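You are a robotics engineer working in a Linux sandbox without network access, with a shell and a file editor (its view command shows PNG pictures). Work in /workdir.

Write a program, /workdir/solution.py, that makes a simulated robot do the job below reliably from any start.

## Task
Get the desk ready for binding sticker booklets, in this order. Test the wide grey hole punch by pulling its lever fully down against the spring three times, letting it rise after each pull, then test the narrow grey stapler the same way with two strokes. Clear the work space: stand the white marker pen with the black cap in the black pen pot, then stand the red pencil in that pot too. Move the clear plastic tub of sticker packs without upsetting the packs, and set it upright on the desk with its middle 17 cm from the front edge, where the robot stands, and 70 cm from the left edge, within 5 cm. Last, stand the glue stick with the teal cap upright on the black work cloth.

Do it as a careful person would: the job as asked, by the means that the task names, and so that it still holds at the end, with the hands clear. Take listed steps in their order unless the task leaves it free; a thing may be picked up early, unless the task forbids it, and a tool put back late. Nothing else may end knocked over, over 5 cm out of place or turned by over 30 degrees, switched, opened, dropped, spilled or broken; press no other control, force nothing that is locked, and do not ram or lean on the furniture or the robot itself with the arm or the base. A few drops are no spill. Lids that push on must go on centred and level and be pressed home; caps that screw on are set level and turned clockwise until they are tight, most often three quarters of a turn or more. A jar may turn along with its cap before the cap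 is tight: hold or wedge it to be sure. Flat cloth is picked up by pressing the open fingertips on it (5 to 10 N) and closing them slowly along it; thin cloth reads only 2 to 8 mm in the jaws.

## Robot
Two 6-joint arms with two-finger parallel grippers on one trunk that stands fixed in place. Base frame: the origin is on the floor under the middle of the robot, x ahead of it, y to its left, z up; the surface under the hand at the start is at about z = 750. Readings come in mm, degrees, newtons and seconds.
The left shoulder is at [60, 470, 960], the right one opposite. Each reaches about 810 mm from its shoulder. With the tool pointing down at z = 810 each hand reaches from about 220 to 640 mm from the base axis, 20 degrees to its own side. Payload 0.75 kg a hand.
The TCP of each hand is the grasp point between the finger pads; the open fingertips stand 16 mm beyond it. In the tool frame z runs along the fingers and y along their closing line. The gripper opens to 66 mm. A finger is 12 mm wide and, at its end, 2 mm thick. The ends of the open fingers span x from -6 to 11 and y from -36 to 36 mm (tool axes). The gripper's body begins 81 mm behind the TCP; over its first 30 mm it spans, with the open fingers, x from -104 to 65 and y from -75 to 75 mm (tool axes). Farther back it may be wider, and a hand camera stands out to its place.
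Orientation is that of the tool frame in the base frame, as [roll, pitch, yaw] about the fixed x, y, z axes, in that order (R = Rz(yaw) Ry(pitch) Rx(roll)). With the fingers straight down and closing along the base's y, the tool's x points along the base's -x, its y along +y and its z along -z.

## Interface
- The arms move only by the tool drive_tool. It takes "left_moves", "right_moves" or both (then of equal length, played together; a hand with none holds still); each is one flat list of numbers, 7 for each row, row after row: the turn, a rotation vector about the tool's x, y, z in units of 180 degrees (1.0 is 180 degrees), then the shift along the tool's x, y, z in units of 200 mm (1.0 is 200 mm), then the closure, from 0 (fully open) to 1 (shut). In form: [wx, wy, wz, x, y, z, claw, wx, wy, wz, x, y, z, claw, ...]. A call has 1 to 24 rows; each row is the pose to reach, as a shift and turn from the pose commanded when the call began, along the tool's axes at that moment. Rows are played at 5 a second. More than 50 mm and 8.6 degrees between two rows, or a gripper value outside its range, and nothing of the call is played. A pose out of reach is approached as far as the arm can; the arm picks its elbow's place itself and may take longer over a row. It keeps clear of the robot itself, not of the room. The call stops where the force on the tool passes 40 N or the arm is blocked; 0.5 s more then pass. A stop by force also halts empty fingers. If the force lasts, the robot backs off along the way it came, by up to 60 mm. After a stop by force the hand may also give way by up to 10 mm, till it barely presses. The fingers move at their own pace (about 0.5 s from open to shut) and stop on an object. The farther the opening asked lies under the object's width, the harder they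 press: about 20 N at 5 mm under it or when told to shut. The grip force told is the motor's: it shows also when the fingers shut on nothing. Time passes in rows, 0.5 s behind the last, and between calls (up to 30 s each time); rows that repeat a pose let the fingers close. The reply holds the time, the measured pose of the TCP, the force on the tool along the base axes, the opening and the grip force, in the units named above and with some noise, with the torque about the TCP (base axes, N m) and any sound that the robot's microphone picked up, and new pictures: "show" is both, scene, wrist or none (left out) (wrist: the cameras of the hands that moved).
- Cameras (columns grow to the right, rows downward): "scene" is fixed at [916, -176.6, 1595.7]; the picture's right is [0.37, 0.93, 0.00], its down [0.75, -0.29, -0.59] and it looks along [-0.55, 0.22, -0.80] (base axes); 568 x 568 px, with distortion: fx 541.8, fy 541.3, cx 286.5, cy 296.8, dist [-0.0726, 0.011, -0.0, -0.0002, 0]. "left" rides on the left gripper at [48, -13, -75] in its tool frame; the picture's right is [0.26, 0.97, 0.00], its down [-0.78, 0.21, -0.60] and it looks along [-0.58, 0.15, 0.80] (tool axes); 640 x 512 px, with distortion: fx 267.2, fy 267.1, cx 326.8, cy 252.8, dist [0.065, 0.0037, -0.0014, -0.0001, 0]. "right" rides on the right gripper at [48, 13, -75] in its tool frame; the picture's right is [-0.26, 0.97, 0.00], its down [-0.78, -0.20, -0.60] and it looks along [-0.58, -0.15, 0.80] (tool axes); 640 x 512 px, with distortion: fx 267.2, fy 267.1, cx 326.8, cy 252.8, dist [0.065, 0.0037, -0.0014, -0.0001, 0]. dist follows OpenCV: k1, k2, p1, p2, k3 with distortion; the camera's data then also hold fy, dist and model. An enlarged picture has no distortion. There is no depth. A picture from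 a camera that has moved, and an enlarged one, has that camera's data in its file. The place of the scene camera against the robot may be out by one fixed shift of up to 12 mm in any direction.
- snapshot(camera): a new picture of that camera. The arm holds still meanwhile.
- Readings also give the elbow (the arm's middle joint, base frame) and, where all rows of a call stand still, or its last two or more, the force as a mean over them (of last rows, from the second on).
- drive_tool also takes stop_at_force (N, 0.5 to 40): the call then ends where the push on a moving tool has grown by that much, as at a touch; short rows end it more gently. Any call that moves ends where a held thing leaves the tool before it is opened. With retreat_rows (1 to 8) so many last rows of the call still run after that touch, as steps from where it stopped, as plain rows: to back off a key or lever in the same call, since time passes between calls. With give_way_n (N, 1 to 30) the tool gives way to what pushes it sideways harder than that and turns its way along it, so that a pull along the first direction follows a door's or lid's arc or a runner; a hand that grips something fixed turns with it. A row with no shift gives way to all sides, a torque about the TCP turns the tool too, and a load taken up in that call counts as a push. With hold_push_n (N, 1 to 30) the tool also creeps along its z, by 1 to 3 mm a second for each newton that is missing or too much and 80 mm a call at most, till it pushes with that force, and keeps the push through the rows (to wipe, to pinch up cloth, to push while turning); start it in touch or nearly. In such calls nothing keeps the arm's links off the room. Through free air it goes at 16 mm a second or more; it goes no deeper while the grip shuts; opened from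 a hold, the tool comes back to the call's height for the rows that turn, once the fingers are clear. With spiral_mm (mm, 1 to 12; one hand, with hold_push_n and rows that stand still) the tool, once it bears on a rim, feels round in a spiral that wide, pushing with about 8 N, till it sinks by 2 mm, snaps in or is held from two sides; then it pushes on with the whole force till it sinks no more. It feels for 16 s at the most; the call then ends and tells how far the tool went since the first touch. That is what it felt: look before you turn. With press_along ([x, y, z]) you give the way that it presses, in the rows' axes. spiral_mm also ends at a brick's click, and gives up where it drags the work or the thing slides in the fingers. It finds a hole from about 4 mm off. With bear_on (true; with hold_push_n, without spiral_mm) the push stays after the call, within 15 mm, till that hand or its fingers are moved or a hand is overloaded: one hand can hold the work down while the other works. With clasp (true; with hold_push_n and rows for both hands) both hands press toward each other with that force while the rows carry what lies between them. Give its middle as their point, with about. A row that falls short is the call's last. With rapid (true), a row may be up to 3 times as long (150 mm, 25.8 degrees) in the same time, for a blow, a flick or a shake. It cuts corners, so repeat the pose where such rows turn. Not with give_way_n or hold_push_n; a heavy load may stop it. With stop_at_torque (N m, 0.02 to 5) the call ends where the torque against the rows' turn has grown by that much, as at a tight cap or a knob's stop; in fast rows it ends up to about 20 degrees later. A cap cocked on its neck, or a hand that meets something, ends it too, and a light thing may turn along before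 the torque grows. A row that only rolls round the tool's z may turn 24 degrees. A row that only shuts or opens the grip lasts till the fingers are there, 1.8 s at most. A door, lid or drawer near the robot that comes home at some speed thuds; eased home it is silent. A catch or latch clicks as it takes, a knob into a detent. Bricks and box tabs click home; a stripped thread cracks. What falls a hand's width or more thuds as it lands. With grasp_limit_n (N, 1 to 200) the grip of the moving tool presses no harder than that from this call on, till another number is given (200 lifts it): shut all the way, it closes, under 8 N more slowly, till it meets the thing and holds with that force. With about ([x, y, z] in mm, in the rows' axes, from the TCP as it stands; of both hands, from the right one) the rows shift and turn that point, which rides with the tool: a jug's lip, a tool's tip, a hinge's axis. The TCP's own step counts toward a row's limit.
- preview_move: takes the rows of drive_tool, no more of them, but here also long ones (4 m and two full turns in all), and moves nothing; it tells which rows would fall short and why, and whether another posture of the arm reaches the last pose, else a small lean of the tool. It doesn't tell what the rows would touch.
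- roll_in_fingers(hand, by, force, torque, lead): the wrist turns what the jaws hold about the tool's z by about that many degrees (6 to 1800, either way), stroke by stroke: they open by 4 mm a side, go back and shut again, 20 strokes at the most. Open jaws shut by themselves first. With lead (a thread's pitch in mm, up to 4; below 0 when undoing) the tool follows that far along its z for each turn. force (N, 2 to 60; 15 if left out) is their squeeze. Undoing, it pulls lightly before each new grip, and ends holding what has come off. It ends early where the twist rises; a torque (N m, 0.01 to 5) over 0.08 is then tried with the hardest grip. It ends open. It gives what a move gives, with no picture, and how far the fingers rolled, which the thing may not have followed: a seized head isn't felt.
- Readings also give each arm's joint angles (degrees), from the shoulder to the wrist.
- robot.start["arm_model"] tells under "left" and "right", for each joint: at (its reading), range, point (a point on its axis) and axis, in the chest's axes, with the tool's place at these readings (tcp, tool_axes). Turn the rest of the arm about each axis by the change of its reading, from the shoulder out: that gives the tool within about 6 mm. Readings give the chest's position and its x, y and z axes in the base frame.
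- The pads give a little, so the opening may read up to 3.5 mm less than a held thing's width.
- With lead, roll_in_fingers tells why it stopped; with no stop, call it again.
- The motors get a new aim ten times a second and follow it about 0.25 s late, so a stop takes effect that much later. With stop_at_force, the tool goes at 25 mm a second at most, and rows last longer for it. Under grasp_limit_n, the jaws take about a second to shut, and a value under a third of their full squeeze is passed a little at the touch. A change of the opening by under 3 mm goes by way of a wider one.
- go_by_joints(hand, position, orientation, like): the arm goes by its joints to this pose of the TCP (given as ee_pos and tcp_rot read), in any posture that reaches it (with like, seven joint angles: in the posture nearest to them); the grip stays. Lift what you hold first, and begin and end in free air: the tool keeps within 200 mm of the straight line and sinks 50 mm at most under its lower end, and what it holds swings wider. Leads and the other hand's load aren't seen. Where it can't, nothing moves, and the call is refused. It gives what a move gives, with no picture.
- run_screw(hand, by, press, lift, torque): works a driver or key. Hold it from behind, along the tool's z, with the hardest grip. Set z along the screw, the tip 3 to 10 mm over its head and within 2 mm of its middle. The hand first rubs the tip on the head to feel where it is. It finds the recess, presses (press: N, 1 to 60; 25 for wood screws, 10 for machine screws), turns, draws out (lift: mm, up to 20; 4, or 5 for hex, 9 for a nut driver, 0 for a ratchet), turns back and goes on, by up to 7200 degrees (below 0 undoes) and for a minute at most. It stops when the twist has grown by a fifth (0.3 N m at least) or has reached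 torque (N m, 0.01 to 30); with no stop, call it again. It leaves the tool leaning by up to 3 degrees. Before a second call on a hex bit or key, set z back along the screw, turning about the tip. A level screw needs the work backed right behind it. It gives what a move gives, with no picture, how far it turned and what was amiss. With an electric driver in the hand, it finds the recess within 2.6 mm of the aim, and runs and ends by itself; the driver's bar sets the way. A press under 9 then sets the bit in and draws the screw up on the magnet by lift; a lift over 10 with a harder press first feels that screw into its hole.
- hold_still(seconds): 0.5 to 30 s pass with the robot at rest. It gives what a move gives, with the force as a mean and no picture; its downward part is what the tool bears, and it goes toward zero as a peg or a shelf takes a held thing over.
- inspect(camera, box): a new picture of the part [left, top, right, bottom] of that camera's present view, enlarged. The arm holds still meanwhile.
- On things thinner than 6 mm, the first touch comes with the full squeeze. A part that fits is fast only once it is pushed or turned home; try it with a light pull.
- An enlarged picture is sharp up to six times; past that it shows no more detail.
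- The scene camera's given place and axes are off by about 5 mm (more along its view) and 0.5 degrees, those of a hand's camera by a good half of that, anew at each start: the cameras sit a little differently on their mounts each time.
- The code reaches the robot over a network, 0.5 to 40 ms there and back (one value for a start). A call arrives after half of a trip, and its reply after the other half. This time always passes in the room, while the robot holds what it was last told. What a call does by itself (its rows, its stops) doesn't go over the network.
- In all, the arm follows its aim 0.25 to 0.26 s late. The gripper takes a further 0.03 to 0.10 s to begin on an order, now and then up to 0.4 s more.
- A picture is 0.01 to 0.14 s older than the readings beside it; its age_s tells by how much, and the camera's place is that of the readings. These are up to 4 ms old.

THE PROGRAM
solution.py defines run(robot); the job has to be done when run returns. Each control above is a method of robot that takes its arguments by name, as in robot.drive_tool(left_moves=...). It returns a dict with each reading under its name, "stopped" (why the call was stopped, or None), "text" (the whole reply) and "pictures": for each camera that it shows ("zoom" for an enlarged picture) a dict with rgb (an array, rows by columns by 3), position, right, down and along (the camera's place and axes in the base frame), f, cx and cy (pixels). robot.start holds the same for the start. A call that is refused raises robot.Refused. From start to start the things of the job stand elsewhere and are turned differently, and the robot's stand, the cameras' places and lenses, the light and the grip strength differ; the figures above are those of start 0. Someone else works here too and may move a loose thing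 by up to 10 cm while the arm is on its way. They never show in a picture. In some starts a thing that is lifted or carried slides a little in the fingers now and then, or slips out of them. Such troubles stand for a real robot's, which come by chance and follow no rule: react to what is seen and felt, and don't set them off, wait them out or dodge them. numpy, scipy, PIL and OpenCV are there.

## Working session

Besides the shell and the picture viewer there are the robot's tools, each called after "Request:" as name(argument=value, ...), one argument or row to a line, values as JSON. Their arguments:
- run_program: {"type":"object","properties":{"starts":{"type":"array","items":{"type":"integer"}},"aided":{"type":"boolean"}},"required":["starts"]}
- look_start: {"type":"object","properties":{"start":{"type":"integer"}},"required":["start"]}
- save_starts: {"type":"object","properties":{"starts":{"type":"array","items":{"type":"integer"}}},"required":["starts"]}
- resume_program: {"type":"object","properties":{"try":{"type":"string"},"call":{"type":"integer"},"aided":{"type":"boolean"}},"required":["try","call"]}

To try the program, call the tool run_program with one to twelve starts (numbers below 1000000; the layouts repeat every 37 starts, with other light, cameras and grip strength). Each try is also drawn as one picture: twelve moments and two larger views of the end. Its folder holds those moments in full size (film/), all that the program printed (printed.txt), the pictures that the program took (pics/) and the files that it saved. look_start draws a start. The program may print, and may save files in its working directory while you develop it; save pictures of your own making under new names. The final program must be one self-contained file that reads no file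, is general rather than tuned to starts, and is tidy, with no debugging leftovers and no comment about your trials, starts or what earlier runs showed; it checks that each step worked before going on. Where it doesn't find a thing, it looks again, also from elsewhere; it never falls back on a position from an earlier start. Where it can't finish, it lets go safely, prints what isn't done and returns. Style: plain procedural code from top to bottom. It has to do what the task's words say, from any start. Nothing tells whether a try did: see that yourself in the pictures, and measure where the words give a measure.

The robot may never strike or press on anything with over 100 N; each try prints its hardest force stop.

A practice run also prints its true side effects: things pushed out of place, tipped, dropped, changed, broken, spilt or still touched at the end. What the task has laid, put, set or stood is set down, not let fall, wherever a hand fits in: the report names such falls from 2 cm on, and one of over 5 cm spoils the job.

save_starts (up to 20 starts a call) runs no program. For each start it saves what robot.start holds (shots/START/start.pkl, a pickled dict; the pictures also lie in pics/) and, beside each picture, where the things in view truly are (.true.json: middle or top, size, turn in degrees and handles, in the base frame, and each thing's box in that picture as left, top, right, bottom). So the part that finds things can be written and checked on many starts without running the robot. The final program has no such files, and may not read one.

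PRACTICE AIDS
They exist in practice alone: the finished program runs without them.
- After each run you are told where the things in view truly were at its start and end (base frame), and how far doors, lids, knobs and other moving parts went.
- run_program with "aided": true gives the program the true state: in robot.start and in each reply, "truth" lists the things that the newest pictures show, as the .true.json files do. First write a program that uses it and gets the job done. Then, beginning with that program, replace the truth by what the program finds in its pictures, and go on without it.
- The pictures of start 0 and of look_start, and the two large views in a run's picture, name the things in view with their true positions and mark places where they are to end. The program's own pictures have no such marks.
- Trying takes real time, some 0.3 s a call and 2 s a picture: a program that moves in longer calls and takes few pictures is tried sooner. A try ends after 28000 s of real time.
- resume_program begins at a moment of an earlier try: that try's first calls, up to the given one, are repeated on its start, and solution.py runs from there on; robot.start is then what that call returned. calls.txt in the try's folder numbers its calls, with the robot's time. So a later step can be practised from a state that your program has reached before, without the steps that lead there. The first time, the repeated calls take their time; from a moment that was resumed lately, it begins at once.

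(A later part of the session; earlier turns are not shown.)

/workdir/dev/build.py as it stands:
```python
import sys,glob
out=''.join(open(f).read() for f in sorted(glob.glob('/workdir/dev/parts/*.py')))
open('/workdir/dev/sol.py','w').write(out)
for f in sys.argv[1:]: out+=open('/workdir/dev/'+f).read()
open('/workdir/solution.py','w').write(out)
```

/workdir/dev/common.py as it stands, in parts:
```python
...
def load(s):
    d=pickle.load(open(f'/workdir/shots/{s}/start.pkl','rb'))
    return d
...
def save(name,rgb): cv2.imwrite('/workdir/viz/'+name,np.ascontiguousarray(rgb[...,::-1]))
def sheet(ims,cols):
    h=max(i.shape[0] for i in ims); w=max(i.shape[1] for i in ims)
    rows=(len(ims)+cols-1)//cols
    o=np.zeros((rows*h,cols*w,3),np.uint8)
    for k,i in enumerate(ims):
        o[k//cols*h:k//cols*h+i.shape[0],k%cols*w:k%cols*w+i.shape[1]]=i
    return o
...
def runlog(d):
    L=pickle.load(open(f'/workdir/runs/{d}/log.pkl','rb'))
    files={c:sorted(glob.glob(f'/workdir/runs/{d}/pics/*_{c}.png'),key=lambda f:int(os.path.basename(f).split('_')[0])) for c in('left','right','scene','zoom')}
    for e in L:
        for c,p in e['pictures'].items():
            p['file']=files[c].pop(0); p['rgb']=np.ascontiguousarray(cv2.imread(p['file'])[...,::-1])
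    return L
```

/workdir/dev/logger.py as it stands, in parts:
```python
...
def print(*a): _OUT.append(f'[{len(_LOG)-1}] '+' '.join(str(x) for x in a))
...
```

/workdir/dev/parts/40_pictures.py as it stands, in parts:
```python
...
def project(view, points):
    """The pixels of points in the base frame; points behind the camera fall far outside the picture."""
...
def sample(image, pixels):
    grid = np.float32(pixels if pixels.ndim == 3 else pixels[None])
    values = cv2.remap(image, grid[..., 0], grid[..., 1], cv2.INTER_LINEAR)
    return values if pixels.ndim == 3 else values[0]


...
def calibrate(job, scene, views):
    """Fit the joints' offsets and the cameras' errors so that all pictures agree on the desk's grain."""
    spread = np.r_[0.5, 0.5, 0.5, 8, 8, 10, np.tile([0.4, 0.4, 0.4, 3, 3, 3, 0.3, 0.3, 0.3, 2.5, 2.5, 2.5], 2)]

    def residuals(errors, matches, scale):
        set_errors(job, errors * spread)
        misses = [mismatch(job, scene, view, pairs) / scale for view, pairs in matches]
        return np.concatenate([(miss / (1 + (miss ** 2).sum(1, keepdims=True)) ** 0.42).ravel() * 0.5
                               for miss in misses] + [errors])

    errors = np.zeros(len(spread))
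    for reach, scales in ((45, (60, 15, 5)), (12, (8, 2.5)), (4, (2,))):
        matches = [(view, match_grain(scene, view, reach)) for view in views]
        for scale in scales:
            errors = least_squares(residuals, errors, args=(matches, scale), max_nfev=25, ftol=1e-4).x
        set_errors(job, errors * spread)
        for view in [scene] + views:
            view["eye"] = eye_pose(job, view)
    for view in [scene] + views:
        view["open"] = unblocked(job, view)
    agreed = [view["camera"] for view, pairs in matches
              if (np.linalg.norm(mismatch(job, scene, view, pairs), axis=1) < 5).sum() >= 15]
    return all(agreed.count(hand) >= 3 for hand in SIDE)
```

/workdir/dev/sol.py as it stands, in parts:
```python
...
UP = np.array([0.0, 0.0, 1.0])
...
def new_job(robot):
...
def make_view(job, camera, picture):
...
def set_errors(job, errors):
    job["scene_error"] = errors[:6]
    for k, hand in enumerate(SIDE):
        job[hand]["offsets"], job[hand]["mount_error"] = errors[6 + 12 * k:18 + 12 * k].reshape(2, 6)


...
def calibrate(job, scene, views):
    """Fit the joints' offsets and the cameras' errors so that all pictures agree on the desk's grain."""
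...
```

Request:
run_program(
  starts=[1,2,5,6,11,18,28,31,32,33],
  aided=true,
)

```text
start 1: the program ran to its end; ended at 82 s after 43 calls; force stops 0; side effects: none; picture: runs/006_start1/film.png
truly, at the start (base frame, mm): hole punch lever middle [330.0, -110.0, 808.0], turned to -0.0 degrees (shut 0.0, open 16.0); stapler arm middle [360.0, 69.0, 791.0], turned to -0.0 degrees (shut 0.0, open 9.0); marker pen middle [438.0, 181.0, 759.0], turned 87.0 degrees; pen pot top [591.0, 324.0, 754.0], turned -83.0 degrees; pencil middle [342.0, 354.0, 754.0], turned -176.0 degrees; sticker tub middle [639.0, 77.0, 783.0], turned -135.0 degrees; desk front strip top [275.0, 50.0, 750.0], turned -90.0 degrees; glue stick middle [363.0, -256.0, 798.0], turned -128.0 degrees; work cloth middle [567.0, -239.0, 751.0]; hole punch middle [340.0, -110.0, 769.0], turned -90.0 degrees; pencil middle [562.0, 336.0, 839.0], turned -21.0 degrees; pen middle [569.0, 306.0, 825.0], turned 37.0 degrees; stapler middle [360.0, 70.0, 766.0], turned -90.0 degrees; pen middle [594.0, 296.0, 825.0], turned 99.0 degrees; pencil middle [621.0, 312.0, 839.0], turned 158.0 degrees; marker pen middle [591.0, 341.0, 821.0], turned 23.0 degrees
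truly, at the end (base frame, mm): hole punch lever middle [330.0, -110.0, 808.0], turned to -0.0 degrees (shut 0.0, open 16.0); stapler arm middle [360.0, 69.0, 791.0], turned to -0.0 degrees (shut 0.0, open 9.0); marker pen middle [438.0, 181.0, 759.0], turned 87.0 degrees; pen pot top [591.0, 324.0, 754.0], turned -83.0 degrees; pencil middle [342.0, 354.0, 754.0], turned -176.0 degrees; sticker tub middle [639.0, 77.0, 783.0], turned -135.0 degrees; desk front strip top [275.0, 50.0, 750.0], turned -90.0 degrees; glue stick middle [363.0, -256.0, 798.0], turned -128.0 degrees; work cloth middle [567.0, -239.0, 751.0]; index card middle [490.0, 840.0, 751.0], turned -87.0 degrees; letter sheet middle [530.0, -815.0, 750.0]
truly, parts that move: hole punch lever turns from 0 (shut) to 16 (open) degrees: -0 at the start, -0 to -0 on the way, -0 at the end; stapler arm turns from 0 (shut) to 9 (open) degrees: -0 at the start, -0 to -0 on the way, -0 at the end; pen case lid turns from 0 (shut) to 115 (open) degrees: -0 at the start, -0 to -0 on the way, -0 at the end

start 2: the program ran to its end; ended at 83 s after 43 calls; force stops 0; side effects: none; picture: runs/006_start2/film.png
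truly, at the start (base frame, mm): hole punch lever middle [280.0, -60.0, 808.0], turned to -0.0 degrees (shut 0.0, open 16.0); stapler arm middle [310.0, 119.0, 791.0], turned to -0.0 degrees (shut 0.0, open 9.0); marker pen middle [394.0, 231.0, 759.0], turned -127.0 degrees; pen pot top [524.0, 505.0, 754.0], turned -117.0 degrees; pencil middle [252.0, 437.0, 754.0], turned -60.0 degrees; sticker tub middle [589.0, 127.0, 783.0], turned -135.0 degrees; desk front strip top [225.0, 100.0, 750.0], turned -90.0 degrees; glue stick middle [300.0, -161.0, 798.0], turned 136.0 degrees; work cloth middle [517.0, -189.0, 751.0]; hole punch middle [290.0, -60.0, 769.0], turned -90.0 degrees; stapler middle [310.0, 120.0, 766.0], turned -90.0 degrees; pen middle [510.0, 480.0, 825.0], turned 65.0 degrees; pencil middle [542.0, 478.0, 839.0], turned 124.0 degrees; pen middle [495.0, 502.0, 825.0], turned 3.0 degrees; pencil middle [506.0, 532.0, 839.0], turned -55.0 degrees; checked sticker pack middle [556.0, 140.0, 776.0], turned -135.0 degrees
truly, at the end (base frame, mm): hole punch lever middle [280.0, -60.0, 808.0], turned to -0.0 degrees (shut 0.0, open 16.0); stapler arm middle [310.0, 119.0, 791.0], turned to -0.0 degrees (shut 0.0, open 9.0); marker pen middle [394.0, 231.0, 759.0], turned -127.0 degrees; pen pot top [524.0, 505.0, 754.0], turned -117.0 degrees; pencil middle [252.0, 437.0, 754.0], turned -60.0 degrees; sticker tub middle [589.0, 127.0, 783.0], turned -135.0 degrees; desk front strip top [225.0, 100.0, 750.0], turned -90.0 degrees; glue stick middle [300.0, -161.0, 798.0], turned 136.0 degrees; work cloth middle [517.0, -189.0, 751.0]; pencil middle [506.0, 532.0, 839.0], turned -55.0 degrees; pen middle [495.0, 502.0, 825.0], turned 3.0 degrees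; pen middle [510.0, 480.0, 825.0], turned 65.0 degrees; marker pen middle [533.0, 519.0, 821.0], turned -11.0 degrees; pencil middle [542.0, 478.0, 839.0], turned 124.0 degrees; pen middle [552.0, 506.0, 825.0], turned 179.0 degrees; pen pot middle [524.0, 505.0, 799.0], turned -117.0 degrees
truly, parts that move: hole punch lever turns from 0 (shut) to 16 (open) degrees: -0 at the start, -0 to -0 on the way, -0 at the end; stapler arm turns from 0 (shut) to 9 (open) degrees: -0 at the start, -0 to -0 on the way, -0 at the end; pen case lid turns from 0 (shut) to 115 (open) degrees: -0 at the start, -0 to -0 on the way, -0 at the end

start 5: the program ran to its end; ended at 84 s after 43 calls; force stops 0; side effects: none; picture: runs/006_start5/film.png
truly, at the start (base frame, mm): hole punch lever middle [280.0, -160.0, 808.0], turned to -0.0 degrees (shut 0.0, open 16.0); stapler arm middle [310.0, 19.0, 791.0], turned to -0.0 degrees (shut 0.0, open 9.0); marker pen middle [346.0, 199.0, 759.0], turned -114.0 degrees; pen pot top [495.0, 313.0, 754.0], turned 82.0 degrees; pencil middle [321.0, 325.0, 754.0], turned 4.0 degrees; sticker tub middle [589.0, 27.0, 783.0], turned -135.0 degrees; desk front strip top [225.0, 0.0, 750.0], turned -90.0 degrees; glue stick middle [340.0, -280.0, 798.0], turned 54.0 degrees; work cloth middle [517.0, -289.0, 751.0]; hole punch middle [290.0, -160.0, 769.0], turned -90.0 degrees; pen middle [469.0, 303.0, 825.0], turned 18.0 degrees; stapler middle [310.0, 20.0, 766.0], turned -90.0 degrees; pencil middle [470.0, 333.0, 839.0], turned -37.0 degrees; pencil middle [520.0, 294.0, 839.0], turned 144.0 degrees; marker pen middle [491.0, 297.0, 821.0], turned -172.0 degrees; pen middle [500.0, 341.0, 825.0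], turned -96.0 degrees
truly, at the end (base frame, mm): hole punch lever middle [280.0, -160.0, 808.0], turned to -0.0 degrees (shut 0.0, open 16.0); stapler arm middle [310.0, 19.0, 791.0], turned to -0.0 degrees (shut 0.0, open 9.0); marker pen middle [346.0, 199.0, 759.0], turned -114.0 degrees; pen pot top [495.0, 313.0, 754.0], turned 82.0 degrees; pencil middle [321.0, 325.0, 754.0], turned 4.0 degrees; sticker tub middle [589.0, 27.0, 783.0], turned -135.0 degrees; desk front strip top [225.0, 0.0, 750.0], turned -90.0 degrees; glue stick middle [340.0, -280.0, 798.0], turned 54.0 degrees; work cloth middle [517.0, -289.0, 751.0]; index card middle [440.0, 790.0, 751.0], turned -87.0 degrees; pencil middle [470.0, 333.0, 839.0], turned -37.0 degrees; pen middle [500.0, 341.0, 825.0], turned -96.0 degrees; pen middle [469.0, 303.0, 825.0], turned 18.0 degrees; letter sheet middle [480.0, -865.0, 750.0]; pen middle [521.0, 325.0, 825.0], turned -158.0 degrees; index card middle [560.0, 790.0, 751.0], turned -90.0 degrees
truly, parts that move: hole punch lever turns from 0 (shut) to 16 (open) degrees: -0 at the start, -0 to -0 on the way, -0 at the end; stapler arm turns from 0 (shut) to 9 (open) degrees: -0 at the start, -0 to -0 on the way, -0 at the end; pen case lid turns from 0 (shut) to 115 (open) degrees: -0 at the start, -0 to -0 on the way, -0 at the end; resin lamp switch slides from 0 (shut) to 12 (open) mm: 0 at the start, 0 to 0 on the way, 0 at the end

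start 6: the program ran to its end; ended at 81 s after 42 calls; force stops 0; side effects: none; picture: runs/006_start6/film.png
truly, at the start (base frame, mm): hole punch lever middle [330.0, -310.0, 808.0], turned to -0.0 degrees (shut 0.0, open 16.0); stapler arm middle [360.0, -131.0, 791.0], turned to -0.0 degrees (shut 0.0, open 9.0); marker pen middle [468.0, -88.0, 759.0], turned 81.0 degrees; pen pot top [612.0, 134.0, 754.0], turned -88.0 degrees; pencil middle [318.0, 105.0, 754.0], turned 124.0 degrees; sticker tub middle [639.0, -123.0, 783.0], turned -135.0 degrees; desk front strip top [275.0, -150.0, 750.0], turned -90.0 degrees; glue stick middle [355.0, -410.0, 798.0], turned 153.0 degrees; work cloth middle [567.0, -439.0, 751.0]; hole punch middle [340.0, -310.0, 769.0], turned -90.0 degrees; pencil middle [584.0, 148.0, 839.0], turned -26.0 degrees; pen middle [588.0, 118.0, 825.0], turned 32.0 degrees; stapler middle [360.0, -130.0, 766.0], turned -90.0 degrees; pen middle [612.0, 106.0, 825.0], turned 94.0 degrees; marker pen middle [614.0, 151.0, 821.0], turned 19.0 degrees; pencil middle [640.0, 119.0, 839.0], turned 153.0 degrees
truly, at the end (base frame, mm): hole punch lever middle [330.0, -310.0, 808.0], turned to -0.0 degrees (shut 0.0, open 16.0); stapler arm middle [360.0, -131.0, 791.0], turned to -0.0 degrees (shut 0.0, open 9.0); marker pen middle [468.0, -88.0, 759.0], turned 81.0 degrees; pen pot top [612.0, 134.0, 754.0], turned -88.0 degrees; pencil middle [318.0, 105.0, 754.0], turned 124.0 degrees; sticker tub middle [639.0, -123.0, 783.0], turned -135.0 degrees; desk front strip top [275.0, -150.0, 750.0], turned -90.0 degrees; glue stick middle [355.0, -410.0, 798.0], turned 153.0 degrees; work cloth middle [567.0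, -439.0, 751.0]; index card middle [490.0, 640.0, 751.0], turned -87.0 degrees; hole punch middle [340.0, -310.0, 769.0], turned -90.0 degrees
truly, parts that move: hole punch lever turns from 0 (shut) to 16 (open) degrees: -0 at the start, -0 to -0 on the way, -0 at the end; stapler arm turns from 0 (shut) to 9 (open) degrees: -0 at the start, -0 to -0 on the way, -0 at the end; pen case lid turns from 0 (shut) to 115 (open) degrees: -0 at the start, -0 to -0 on the way, -0 at the end

start 11: the program ran to its end; ended at 82 s after 42 calls; force stops 0; side effects: none; picture: runs/006_start11/film.png
truly, at the start (base frame, mm): hole punch lever middle [330.0, -310.0, 808.0], turned to -0.0 degrees (shut 0.0, open 16.0); stapler arm middle [360.0, -131.0, 791.0], turned to -0.0 degrees (shut 0.0, open 9.0); marker pen middle [442.0, -153.0, 759.0], turned 115.0 degrees; pen pot top [550.0, 254.0, 754.0], turned 63.0 degrees; pencil middle [328.0, 150.0, 754.0], turned -82.0 degrees; sticker tub middle [639.0, -123.0, 783.0], turned -135.0 degrees; desk front strip top [275.0, -150.0, 750.0], turned -90.0 degrees; glue stick middle [372.0, -418.0, 798.0], turned 40.0 degrees; work cloth middle [567.0, -439.0, 751.0]; hole punch middle [340.0, -310.0, 769.0], turned -90.0 degrees; stapler middle [360.0, -130.0, 766.0], turned -90.0 degrees; pen case lid middle [661.0, -346.0, 772.0], turned to -0.0 degrees (shut 0.0, open 115.0); pen middle [522.0, 253.0, 825.0], turned -1.0 degrees; rosy sticker pack middle [640.0, -163.0, 787.0], turned -135.0 degrees; pen case middle [661.0, -346.0, 757.0], turned -90.0 degrees; pebble sticker pack middle [628.0, -148.0, 781.0], turned -135.0 degrees
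truly, at the end (base frame, mm): hole punch lever middle [330.0, -310.0, 808.0], turned to -0.0 degrees (shut 0.0, open 16.0); stapler arm middle [360.0, -131.0, 791.0], turned to -0.0 degrees (shut 0.0, open 9.0); marker pen middle [442.0, -153.0, 759.0], turned 115.0 degrees; pen pot top [550.0, 254.0, 754.0], turned 63.0 degrees; pencil middle [328.0, 150.0, 754.0], turned -82.0 degrees; sticker tub middle [639.0, -123.0, 783.0], turned -135.0 degrees; desk front strip top [275.0, -150.0, 750.0], turned -90.0 degrees; glue stick middle [372.0, -418.0, 798.0], turned 40.0 degrees; work cloth middle [567.0, -439.0, 751.0]; index card middle [490.0, 640.0, 751.0], turned -87.0 degrees; hole punch middle [340.0, -310.0, 769.0], turned -90.0 degrees; index card middle [610.0, 640.0, 751.0], turned -90.0 degrees
truly, parts that move: hole punch lever turns from 0 (shut) to 16 (open) degrees: -0 at the start, -0 to -0 on the way, -0 at the end; stapler arm turns from 0 (shut) to 9 (open) degrees: -0 at the start, -0 to -0 on the way, -0 at the end; pen case lid turns from 0 (shut) to 115 (open) degrees: -0 at the start, -0 to -0 on the way, -0 at the end

start 18: the program ran to its end; ended at 81 s after 42 calls; force stops 0; side effects: none; picture: runs/006_start18/film.png
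truly, at the start (base frame, mm): hole punch lever middle [330.0, -60.0, 808.0], turned to -0.0 degrees (shut 0.0, open 16.0); stapler arm middle [360.0, 119.0, 791.0], turned to -0.0 degrees (shut 0.0, open 9.0); marker pen middle [439.0, 145.0, 759.0], turned -79.0 degrees; pen pot top [673.0, 359.0, 754.0], turned -55.0 degrees; pencil middle [355.0, 428.0, 754.0], turned -122.0 degrees; sticker tub middle [639.0, 127.0, 783.0], turned -135.0 degrees; desk front strip top [275.0, 100.0, 750.0], turned -90.0 degrees; glue stick middle [374.0, -143.0, 798.0], turned 178.0 degrees; work cloth middle [567.0, -189.0, 751.0]; hole punch middle [340.0, -60.0, 769.0], turned -90.0 degrees; pencil middle [641.0, 356.0, 839.0], turned 7.0 degrees; stapler middle [360.0, 120.0, 766.0], turned -90.0 degrees; pen middle [662.0, 332.0, 825.0], turned 65.0 degrees; marker pen middle [665.0, 374.0, 821.0], turned 52.0 degrees; pen middle [686.0, 384.0, 825.0], turned -119.0 degrees; pen middle [688.0, 336.0, 825.0], turned 127.0 degrees
truly, at the end (base frame, mm): hole punch lever middle [330.0, -60.0, 808.0], turned to -0.0 degrees (shut 0.0, open 16.0); stapler arm middle [360.0, 119.0, 791.0], turned to -0.0 degrees (shut 0.0, open 9.0); marker pen middle [439.0, 145.0, 759.0], turned -79.0 degrees; pen pot top [673.0, 359.0, 754.0], turned -55.0 degrees; pencil middle [355.0, 428.0, 754.0], turned -122.0 degrees; sticker tub middle [639.0, 127.0, 783.0], turned -135.0 degrees; desk front strip top [275.0, 100.0, 750.0], turned -90.0 degrees; glue stick middle [374.0, -143.0, 798.0], turned 178.0 degrees; work cloth middle [567.0, -189.0, 751.0]; letter sheet middle [530.0, -765.0, 750.0]
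truly, parts that move: hole punch lever turns from 0 (shut) to 16 (open) degrees: -0 at the start, -0 to -0 on the way, -0 at the end; stapler arm turns from 0 (shut) to 9 (open) degrees: -0 at the start, -0 to -0 on the way, -0 at the end; pen case lid turns from 0 (shut) to 115 (open) degrees: -0 at the start, -0 to -0 on the way, -0 at the end; resin lamp switch slides from 0 (shut) to 12 (open) mm: 0 at the start, 0 to 0 on the way, 0 at the end

start 28: the program ran to its end; ended at 81 s after 42 calls; force stops 0; side effects: none; picture: runs/006_start28/film.png
truly, at the start (base frame, mm): hole punch lever middle [330.0, -310.0, 808.0], turned to -0.0 degrees (shut 0.0, open 16.0); stapler arm middle [360.0, -131.0, 791.0], turned to -0.0 degrees (shut 0.0, open 9.0); marker pen middle [474.0, -33.0, 759.0], turned 86.0 degrees; pencil middle [285.0, 37.0, 754.0], turned 92.0 degrees; sticker tub middle [639.0, -123.0, 783.0], turned -135.0 degrees; desk front strip top [275.0, -150.0, 750.0], turned -90.0 degrees; glue stick middle [342.0, -427.0, 798.0], turned 80.0 degrees; work cloth middle [567.0, -439.0, 751.0]; hole punch middle [340.0, -310.0, 769.0], turned -90.0 degrees; stapler middle [360.0, -130.0, 766.0], turned -90.0 degrees; pencil middle [543.0, 227.0, 839.0], turned 73.0 degrees; marker pen middle [536.0, 257.0, 821.0], turned 118.0 degrees; pen middle [573.0, 237.0, 825.0], turned 131.0 degrees; pen middle [535.0, 280.0, 825.0], turned -53.0 degrees; pond sticker pack middle [610.0, -79.0, 769.0], turned -135.0 degrees; lilac sticker pack middle [610.0, -82.0, 768.0], turned -135.0 degrees
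truly, at the end (base frame, mm): hole punch lever middle [330.0, -310.0, 808.0], turned to -0.0 degrees (shut 0.0, open 16.0); stapler arm middle [360.0, -131.0, 791.0], turned to -0.0 degrees (shut 0.0, open 9.0); marker pen middle [474.0, -33.0, 759.0], turned 86.0 degrees; pencil middle [285.0, 37.0, 754.0], turned 92.0 degrees; sticker tub middle [639.0, -123.0, 783.0], turned -135.0 degrees; desk front strip top [275.0, -150.0, 750.0], turned -90.0 degrees; glue stick middle [342.0, -427.0, 798.0], turned 80.0 degrees; work cloth middle [567.0, -439.0, 751.0]; index card middle [490.0, 640.0, 751.0], turned -87.0 degrees; hole punch middle [340.0, -310.0, 769.0], turned -90.0 degrees; index card middle [610.0, 640.0, 751.0], turned -90.0 degrees
truly, parts that move: hole punch lever turns from 0 (shut) to 16 (open) degrees: -0 at the start, -0 to -0 on the way, -0 at the end; stapler arm turns from 0 (shut) to 9 (open) degrees: -0 at the start, -0 to -0 on the way, -0 at the end; pen case lid turns from 0 (shut) to 115 (open) degrees: -0 at the start, -0 to -0 on the way, -0 at the end

start 31: the program ran to its end; ended at 84 s after 43 calls; force stops 0; side effects: none; picture: runs/006_start31/film.png
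truly, at the start (base frame, mm): hole punch lever middle [330.0, -110.0, 808.0], turned to -0.0 degrees (shut 0.0, open 16.0); stapler arm middle [360.0, 69.0, 791.0], turned to -0.0 degrees (shut 0.0, open 9.0); marker pen middle [422.0, 254.0, 759.0], turned -84.0 degrees; pen pot top [614.0, 359.0, 754.0], turned 38.0 degrees; pencil middle [308.0, 229.0, 754.0], turned -101.0 degrees; sticker tub middle [639.0, 77.0, 783.0], turned -135.0 degrees; desk front strip top [275.0, 50.0, 750.0], turned -90.0 degrees; glue stick middle [369.0, -204.0, 798.0], turned -143.0 degrees; work cloth middle [567.0, -239.0, 751.0]; hole punch middle [340.0, -110.0, 769.0], turned -90.0 degrees; stapler middle [360.0, 70.0, 766.0], turned -90.0 degrees; checked sticker pack middle [606.0, 90.0, 776.0], turned -135.0 degrees; pebble sticker pack middle [628.0, 52.0, 781.0], turned -135.0 degrees; rosy sticker pack middle [640.0, 37.0, 787.0], turned -135.0 degrees; pencil middle [619.0, 327.0, 839.0], turned 100.0 degrees; landscape sticker pack middle [643.0, 44.0, 786.0], turned -135.0 degrees
truly, at the end (base frame, mm): hole punch lever middle [330.0, -110.0, 808.0], turned to -0.0 degrees (shut 0.0, open 16.0); stapler arm middle [360.0, 69.0, 791.0], turned to -0.0 degrees (shut 0.0, open 9.0); marker pen middle [422.0, 254.0, 759.0], turned -84.0 degrees; pen pot top [614.0, 359.0, 754.0], turned 38.0 degrees; pencil middle [308.0, 229.0, 754.0], turned -101.0 degrees; sticker tub middle [639.0, 77.0, 783.0], turned -135.0 degrees; desk front strip top [275.0, 50.0, 750.0], turned -90.0 degrees; glue stick middle [369.0, -204.0, 798.0], turned -143.0 degrees; work cloth middle [567.0, -239.0, 751.0]; index card middle [490.0, 840.0, 751.0], turned -87.0 degrees; letter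 sheet middle [530.0, -815.0, 750.0]
truly, parts that move: hole punch lever turns from 0 (shut) to 16 (open) degrees: -0 at the start, -0 to -0 on the way, -0 at the end; stapler arm turns from 0 (shut) to 9 (open) degrees: -0 at the start, -0 to -0 on the way, -0 at the end; pen case lid turns from 0 (shut) to 115 (open) degrees: -0 at the start, -0 to -0 on the way, -0 at the end

start 32: the program ran to its end; ended at 83 s after 43 calls; force stops 0; side effects: none; picture: runs/006_start32/film.png
truly, at the start (base frame, mm): hole punch lever middle [280.0, -110.0, 808.0], turned to -0.0 degrees (shut 0.0, open 16.0); stapler arm middle [310.0, 69.0, 791.0], turned to -0.0 degrees (shut 0.0, open 9.0); marker pen middle [428.0, 179.0, 759.0], turned -83.0 degrees; pen pot top [458.0, 462.0, 754.0], turned 43.0 degrees; pencil middle [241.0, 279.0, 754.0], turned -78.0 degrees; sticker tub middle [589.0, 77.0, 783.0], turned -135.0 degrees; desk front strip top [225.0, 50.0, 750.0], turned -90.0 degrees; glue stick middle [322.0, -200.0, 798.0], turned 61.0 degrees; work cloth middle [517.0, -239.0, 751.0]; hole punch middle [290.0, -110.0, 769.0], turned -90.0 degrees; stapler middle [310.0, 70.0, 766.0], turned -90.0 degrees; rosy sticker pack middle [590.0, 37.0, 787.0], turned -135.0 degrees; pebble sticker pack middle [578.0, 52.0, 781.0], turned -135.0 degrees; landscape sticker pack middle [593.0, 44.0, 786.0], turned -135.0 degrees; checked sticker pack middle [556.0, 90.0, 776.0], turned -135.0 degrees; star sticker book middle [564.0, 89.0, 774.0], turned -135.0 degrees
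truly, at the end (base frame, mm): hole punch lever middle [280.0, -110.0, 808.0], turned to -0.0 degrees (shut 0.0, open 16.0); stapler arm middle [310.0, 69.0, 791.0], turned to -0.0 degrees (shut 0.0, open 9.0); marker pen middle [428.0, 179.0, 759.0], turned -83.0 degrees; pen pot top [458.0, 462.0, 754.0], turned 43.0 degrees; pencil middle [241.0, 279.0, 754.0], turned -78.0 degrees; sticker tub middle [589.0, 77.0, 783.0], turned -135.0 degrees; desk front strip top [225.0, 50.0, 750.0], turned -90.0 degrees; glue stick middle [322.0, -200.0, 798.0], turned 61.0 degrees; work cloth middle [517.0, -239.0, 751.0]; pencil middle [451.0, 493.0, 839.0], turned -76.0 degrees; pen middle [431.0, 471.0, 825.0], turned -21.0 degrees; pen middle [479.0, 480.0, 825.0], turned -135.0 degrees; marker pen middle [445.0, 452.0, 821.0], turned 150.0 degrees; pencil middle [466.0, 431.0, 839.0], turned 105.0 degrees; pen middle [486.0, 455.0, 825.0], turned 163.0 degrees; pen pot middle [458.0, 462.0, 799.0], turned 43.0 degrees
truly, parts that move: hole punch lever turns from 0 (shut) to 16 (open) degrees: -0 at the start, -0 to -0 on the way, -0 at the end; stapler arm turns from 0 (shut) to 9 (open) degrees: -0 at the start, -0 to -0 on the way, -0 at the end; pen case lid turns from 0 (shut) to 115 (open) degrees: -0 at the start, -0 to -0 on the way, -0 at the end

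start 33: the program ran to its end; ended at 83 s after 43 calls; force stops 0; side effects: none; picture: runs/006_start33/film.png
truly, at the start (base frame, mm): hole punch lever middle [330.0, -110.0, 808.0], turned to -0.0 degrees (shut 0.0, open 16.0); stapler arm middle [360.0, 69.0, 791.0], turned to -0.0 degrees (shut 0.0, open 9.0); marker pen middle [426.0, 80.0, 759.0], turned -110.0 degrees; pencil middle [365.0, 270.0, 754.0], turned -170.0 degrees; sticker tub middle [639.0, 77.0, 783.0], turned -135.0 degrees; desk front strip top [275.0, 50.0, 750.0], turned -90.0 degrees; glue stick middle [336.0, -208.0, 798.0], turned 138.0 degrees; work cloth middle [567.0, -239.0, 751.0]; hole punch middle [340.0, -110.0, 769.0], turned -90.0 degrees; stapler middle [360.0, 70.0, 766.0], turned -90.0 degrees; pen middle [516.0, 379.0, 825.0], turned 14.0 degrees; pencil middle [519.0, 408.0, 839.0], turned -41.0 degrees; pencil middle [567.0, 366.0, 839.0], turned 140.0 degrees; marker pen middle [537.0, 371.0, 821.0], turned -176.0 degrees; pen middle [550.0, 414.0, 825.0], turned -100.0 degrees; pen middle [570.0, 397.0, 825.0], turned -162.0 degrees
truly, at the end (base frame, mm): hole punch lever middle [330.0, -110.0, 808.0], turned to -0.0 degrees (shut 0.0, open 16.0); stapler arm middle [360.0, 69.0, 791.0], turned to -0.0 degrees (shut 0.0, open 9.0); marker pen middle [426.0, 80.0, 759.0], turned -110.0 degrees; pencil middle [365.0, 270.0, 754.0], turned -170.0 degrees; sticker tub middle [639.0, 77.0, 783.0], turned -135.0 degrees; desk front strip top [275.0, 50.0, 750.0], turned -90.0 degrees; glue stick middle [336.0, -208.0, 798.0], turned 138.0 degrees; work cloth middle [567.0, -239.0, 751.0]; pencil middle [519.0, 408.0, 839.0], turned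 -41.0 degrees; pen middle [516.0, 379.0, 825.0], turned 14.0 degrees; pen middle [550.0, 414.0, 825.0], turned -100.0 degrees; index card middle [490.0, 840.0, 751.0], turned -87.0 degrees; letter sheet middle [530.0, -815.0, 750.0]; marker pen middle [537.0, 371.0, 821.0], turned -176.0 degrees; pen middle [570.0, 397.0, 825.0], turned -162.0 degrees; pencil middle [567.0, 366.0, 839.0], turned 140.0 degrees
truly, parts that move: hole punch lever turns from 0 (shut) to 16 (open) degrees: -0 at the start, -0 to -0 on the way, -0 at the end; stapler arm turns from 0 (shut) to 9 (open) degrees: -0 at the start, -0 to -0 on the way, -0 at the end; pen case lid turns from 0 (shut) to 115 (open) degrees: -0 at the start, -0 to -0 on the way, -0 at the end
```

```bash
cd /workdir/dev
cat > ds.py <<'E'
from common import *
import time,sys,os
exec(open('/workdir/dev/sol.py').read())
np.set_printoptions(precision=1,suppress=True,linewidth=200)
STARTS=[1,2,5,6,11,18,28,31,32,33]
class R0:
    def __init__(s,e): s.start=e
def all_views(d,errors=None):
    L=runlog(d); job=new_job(R0(L[0]))
    set_errors(job,L[0]['errors'] if errors is None else errors)
    V=[];T={}
    for e in L:
        if 'left_ee_pos' in e: job['reading']=e
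        for t in e.get('truth',[]):
            k=t['name']+('' if t.get('tilt',0)<20 else ' up%d'%round(t['foot_top_z'][1]))+(' m' if t['name']=='pen pot' and 'centre' in t else '')
            T.setdefault(k,t)
        for c,p in e['pictures'].items():
            v=make_view(job,c if c!='zoom' else e['kw']['camera'],p); v['zoom']=c=='zoom'; v['n']=e['n']; V.append(v)
    return job,V,T,L
def errs(job): return np.r_[job['scene_error'],job['left']['offsets'],job['left']['mount_error'],job['right']['offsets'],job['right']['mount_error']]
def dataset(s,fresh=False):
    f=f'/workdir/dev/cal_{s}.npy'; d=f'006_start{s}'
    have=os.path.exists(f) and not fresh
    job,V,T,L=all_views(d,np.load(f) if have else None)
    V=[v for v in V if v['n']>0]
    scene=V[0]; views=[v for v in V if v['camera']!='scene']; zooms=[v for v in V if v['zoom']]
    if not have:
        t=time.time(); ok=calibrate(job,scene,views); np.save(f,errs(job)); print(s,ok,'%.0fs'%(time.time()-t),errs(job)[:6],errs(job)[6:18],errs(job)[18:])
        return dataset(s)
    return job,scene,views,zooms,T
if __name__=='__main__':
    for s in map(int,sys.argv[1:]): dataset(s,True)
E
export OMP_NUM_THREADS=1; (python3 ds.py 1 2 5 6 11 & python3 ds.py 18 28 31 32 33; wait)
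```

```text
1 True 16s [ 0.   1.2  0.5 -7.5  3.1  5.8] [-0.4 -0.3  0.2  3.1 -1.5  1.2  0.1 -0.  -0.  -0.1 -0.9 -5. ] [-0.3 -0.1  0.6 -0.7  0.3 -3.3  0.2 -0.1 -0.1  0.5  0.3  4.9]
2 True 16s [ 0.   0.  -0.4 18.7 10.  -3.2] [ 1.   0.2 -0.2 -4.5 -0.6 -1.1  0.3  0.1  0.   3.5  0.3  1.2] [ 1.1  0.4 -0.8 -1.9 -1.7  1.5 -0.1 -0.2 -0.1 -0.8 -0.5 -0.9]
5 True 15s [ 0.1 -0.3 -0.2 -5.8  3.9 -3.6] [-0.7  0.1 -0.4  2.2  0.7 -1.7  0.  -0.1 -0.1  2.7  1.2 -1.1] [ 1.  -0.3  0.2 -2.7 -0.5 -0.6  0.2  0.1  0.1 -1.3  3.3  3.6]
6 True 15s [-0.3 -0.  -0.6  5.6  6.4  6. ] [-1.   0.   0.   3.1 -2.  -0.2 -0.2  0.1  0.1 -0.4 -2.4  0.6] [-0.8 -0.4  0.4  2.5 -2.3  0.5 -0.1 -0.1 -0.1  0.3  1.  -1.7]
11 True 16s [0.2 0.  0.2 3.6 8.8 7.6] [-0.6 -0.  -0.1  2.4 -0.6  0.5 -0.3  0.3  0.2 -0.5 -0.7  1.2] [ 1.   0.2 -0.1 -3.9 -0.1  4.2  0.1 -0.2 -0.  -1.7  1.2 -3.7]
18 True 16s [  0.2   0.5   0.7 -16.4   6.3   3. ] [-0.1  0.  -0.1  3.4 -2.5  0.7  0.2  0.   0.  -0.9  0.8 -0.6] [-0.9 -0.4  0.7  0.   0.8 -0.2 -0.2  0.1  0.1 -1.8 -1.5  5. ]
28 True 15s [ 0.7  0.2 -0.4 -4.5  2.4  0.2] [-1.1 -0.1  0.1  3.7 -0.4  1.9 -0.1 -0.1 -0.1  0.9 -1.5 -0.5] [ 0.6  0.4 -0.6 -2.3  0.6  1.2  0.1 -0.2 -0.2  1.3 -0.7  4.4]
31 True 16s [-0.2 -0.  -0.3 -9.3  6.7  3. ] [ 0.4  0.2 -0.2 -0.9 -1.2 -0.2 -0.3 -0.1 -0.1  0.3 -2.1  2. ] [-0.1 -0.1 -0.3 -0.1  0.1 -0.5  0.2 -0.1 -0.1  1.5 -1.  -6. ]
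32 True 16s [-0.  -0.3 -0.3 12.9  0.7  6.3] [ 0.9 -0.   0.2 -3.6  0.1  2.9  0.1  0.2  0.2 -0.5 -2.1 -3.5] [ 0.8  0.  -0.1 -1.2 -0.9  2.3  0.2  0.1  0.1  0.6  2.  -1.9]
33 True 18s [ 0.2 -0.4 -0.4 26.   4.3  0.7] [ 1.6  0.4 -0.3 -6.8  1.8  0.7  0.3 -0.1 -0.1  1.1  1.7  6.3] [-0.1  0.1 -0.1  2.2 -0.9  0.   0.2 -0.1 -0.1  1.4 -0.3 -1.8]
```

```bash
cd /workdir/dev; sed -i 's/np.tile(\[0.4, 0.4, 0.4, 3, 3, 3, 0.3, 0.3, 0.3, 2.5, 2.5, 2.5\], 2)\]/np.tile([1, 0.5, 0.6, 3.5, 2, 2.5, 0.3, 0.3, 0.3, 2.5, 2.5, 3.5], 2)]/; s/np.r_\[0.5, 0.5, 0.5, 8, 8, 10,/np.r_[0.5, 0.5, 0.5, 11, 11, 11,/' parts/40_pictures.py; python3 build.py x2.py logger.py; export OMP_NUM_THREADS=1; (python3 ds.py 1 2 5 6 11 & python3 ds.py 18 28 31 32 33; wait) | cut -c1-200 | head -4
cat > t1.py <<'E'
from ds import *
job,scene,views,zooms,T=dataset(1)
def hull(P,col):
    m=np.ones(P.shape[:2])
    for v in views+zooms:
        px=project(v,P); o=sample(v['open'],px); c=sample(col(v),px)
        m=np.minimum(m,np.where(o>0.99,c,1))
    return m
ims=[]
a=np.arange(-100,100,.5); z=np.arange(130,-10,-.5)
def sl(c,d,col):
    P=np.array([c[0],c[1],750])+a[None,:,None]*np.array(d)+z[:,None,None]*UP
    im=np.uint8(255*np.repeat(hull(P,col)[...,None],3,-1)); im[::20,::20]=(255,0,0); im[260,:]=(0,255,0); im[:,200]=(0,255,0); return im
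li=lambda v:1-v['colours']['wood']
lg=lambda v:v['colours']['light']
c=T['hole punch']['centre']; ims+=[sl(c,[1,0,0],li),sl(c,[1,0,0],lg),sl(np.add(c,[-37,0,0]),[0,1,0],lg)]
c=T['stapler']['centre']; ims+=[sl(c,[0,1,0],li),sl(c,[0,1,0],lg),sl(np.add(c,[0,40,0]),[1,0,0],lg)]
save('a.png',sheet(ims,3))
v=views[5]; ims=[v['rgb']*v['open'][...,None].clip(.4,1).astype(float)]+[np.repeat(255*v['colours'][k][...,None],3,-1) for k in('wood','light','dark','red','white')]
save('b.png',cv2.resize(sheet([np.uint8(i) for i in ims],3),None,fx=.7,fy=.7))
E
python3 t1.py
```

```text
1 True 14s [ 0.   1.2  0.5 -7.5  3.3  5.8] [-0.4 -0.3  0.2  3.1 -1.6  1.2  0.1 -0.  -0.   0.  -0.9 -5. ] [-0.3 -0.2  0.6 -0.7  0.2 -3.2  0.2 -0.1 -0.2  0.5  0.3  5. ]
2 True 14s [ 0.   0.  -0.4 18.6 10.1 -2.6] [ 1.   0.2 -0.2 -4.4 -0.6 -1.1  0.3  0.1  0.   3.4  0.1  1.3] [ 1.1  0.5 -0.8 -1.9 -1.7  1.5 -0.1 -0.1 -0.1 -1.  -0.4 -1. ]
5 True 15s [ 0.1 -0.3 -0.2 -5.8  4.1 -3.3] [-0.7  0.1 -0.4  2.2  0.7 -1.7  0.  -0.1 -0.1  2.6  1.2 -1.1] [ 1.1 -0.3  0.3 -2.7 -0.6 -0.6  0.2  0.1  0.1 -1.4  3.4  3.6]
6 True 16s [-0.3 -0.  -0.6  5.6  6.3  5.7] [-1.   0.   0.   3.1 -2.  -0.2 -0.2  0.1  0.1 -0.5 -2.5  0.6] [-0.8 -0.4  0.4  2.5 -2.3  0.5 -0.1 -0.1 -0.1  0.3  0.9 -1.7]
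```

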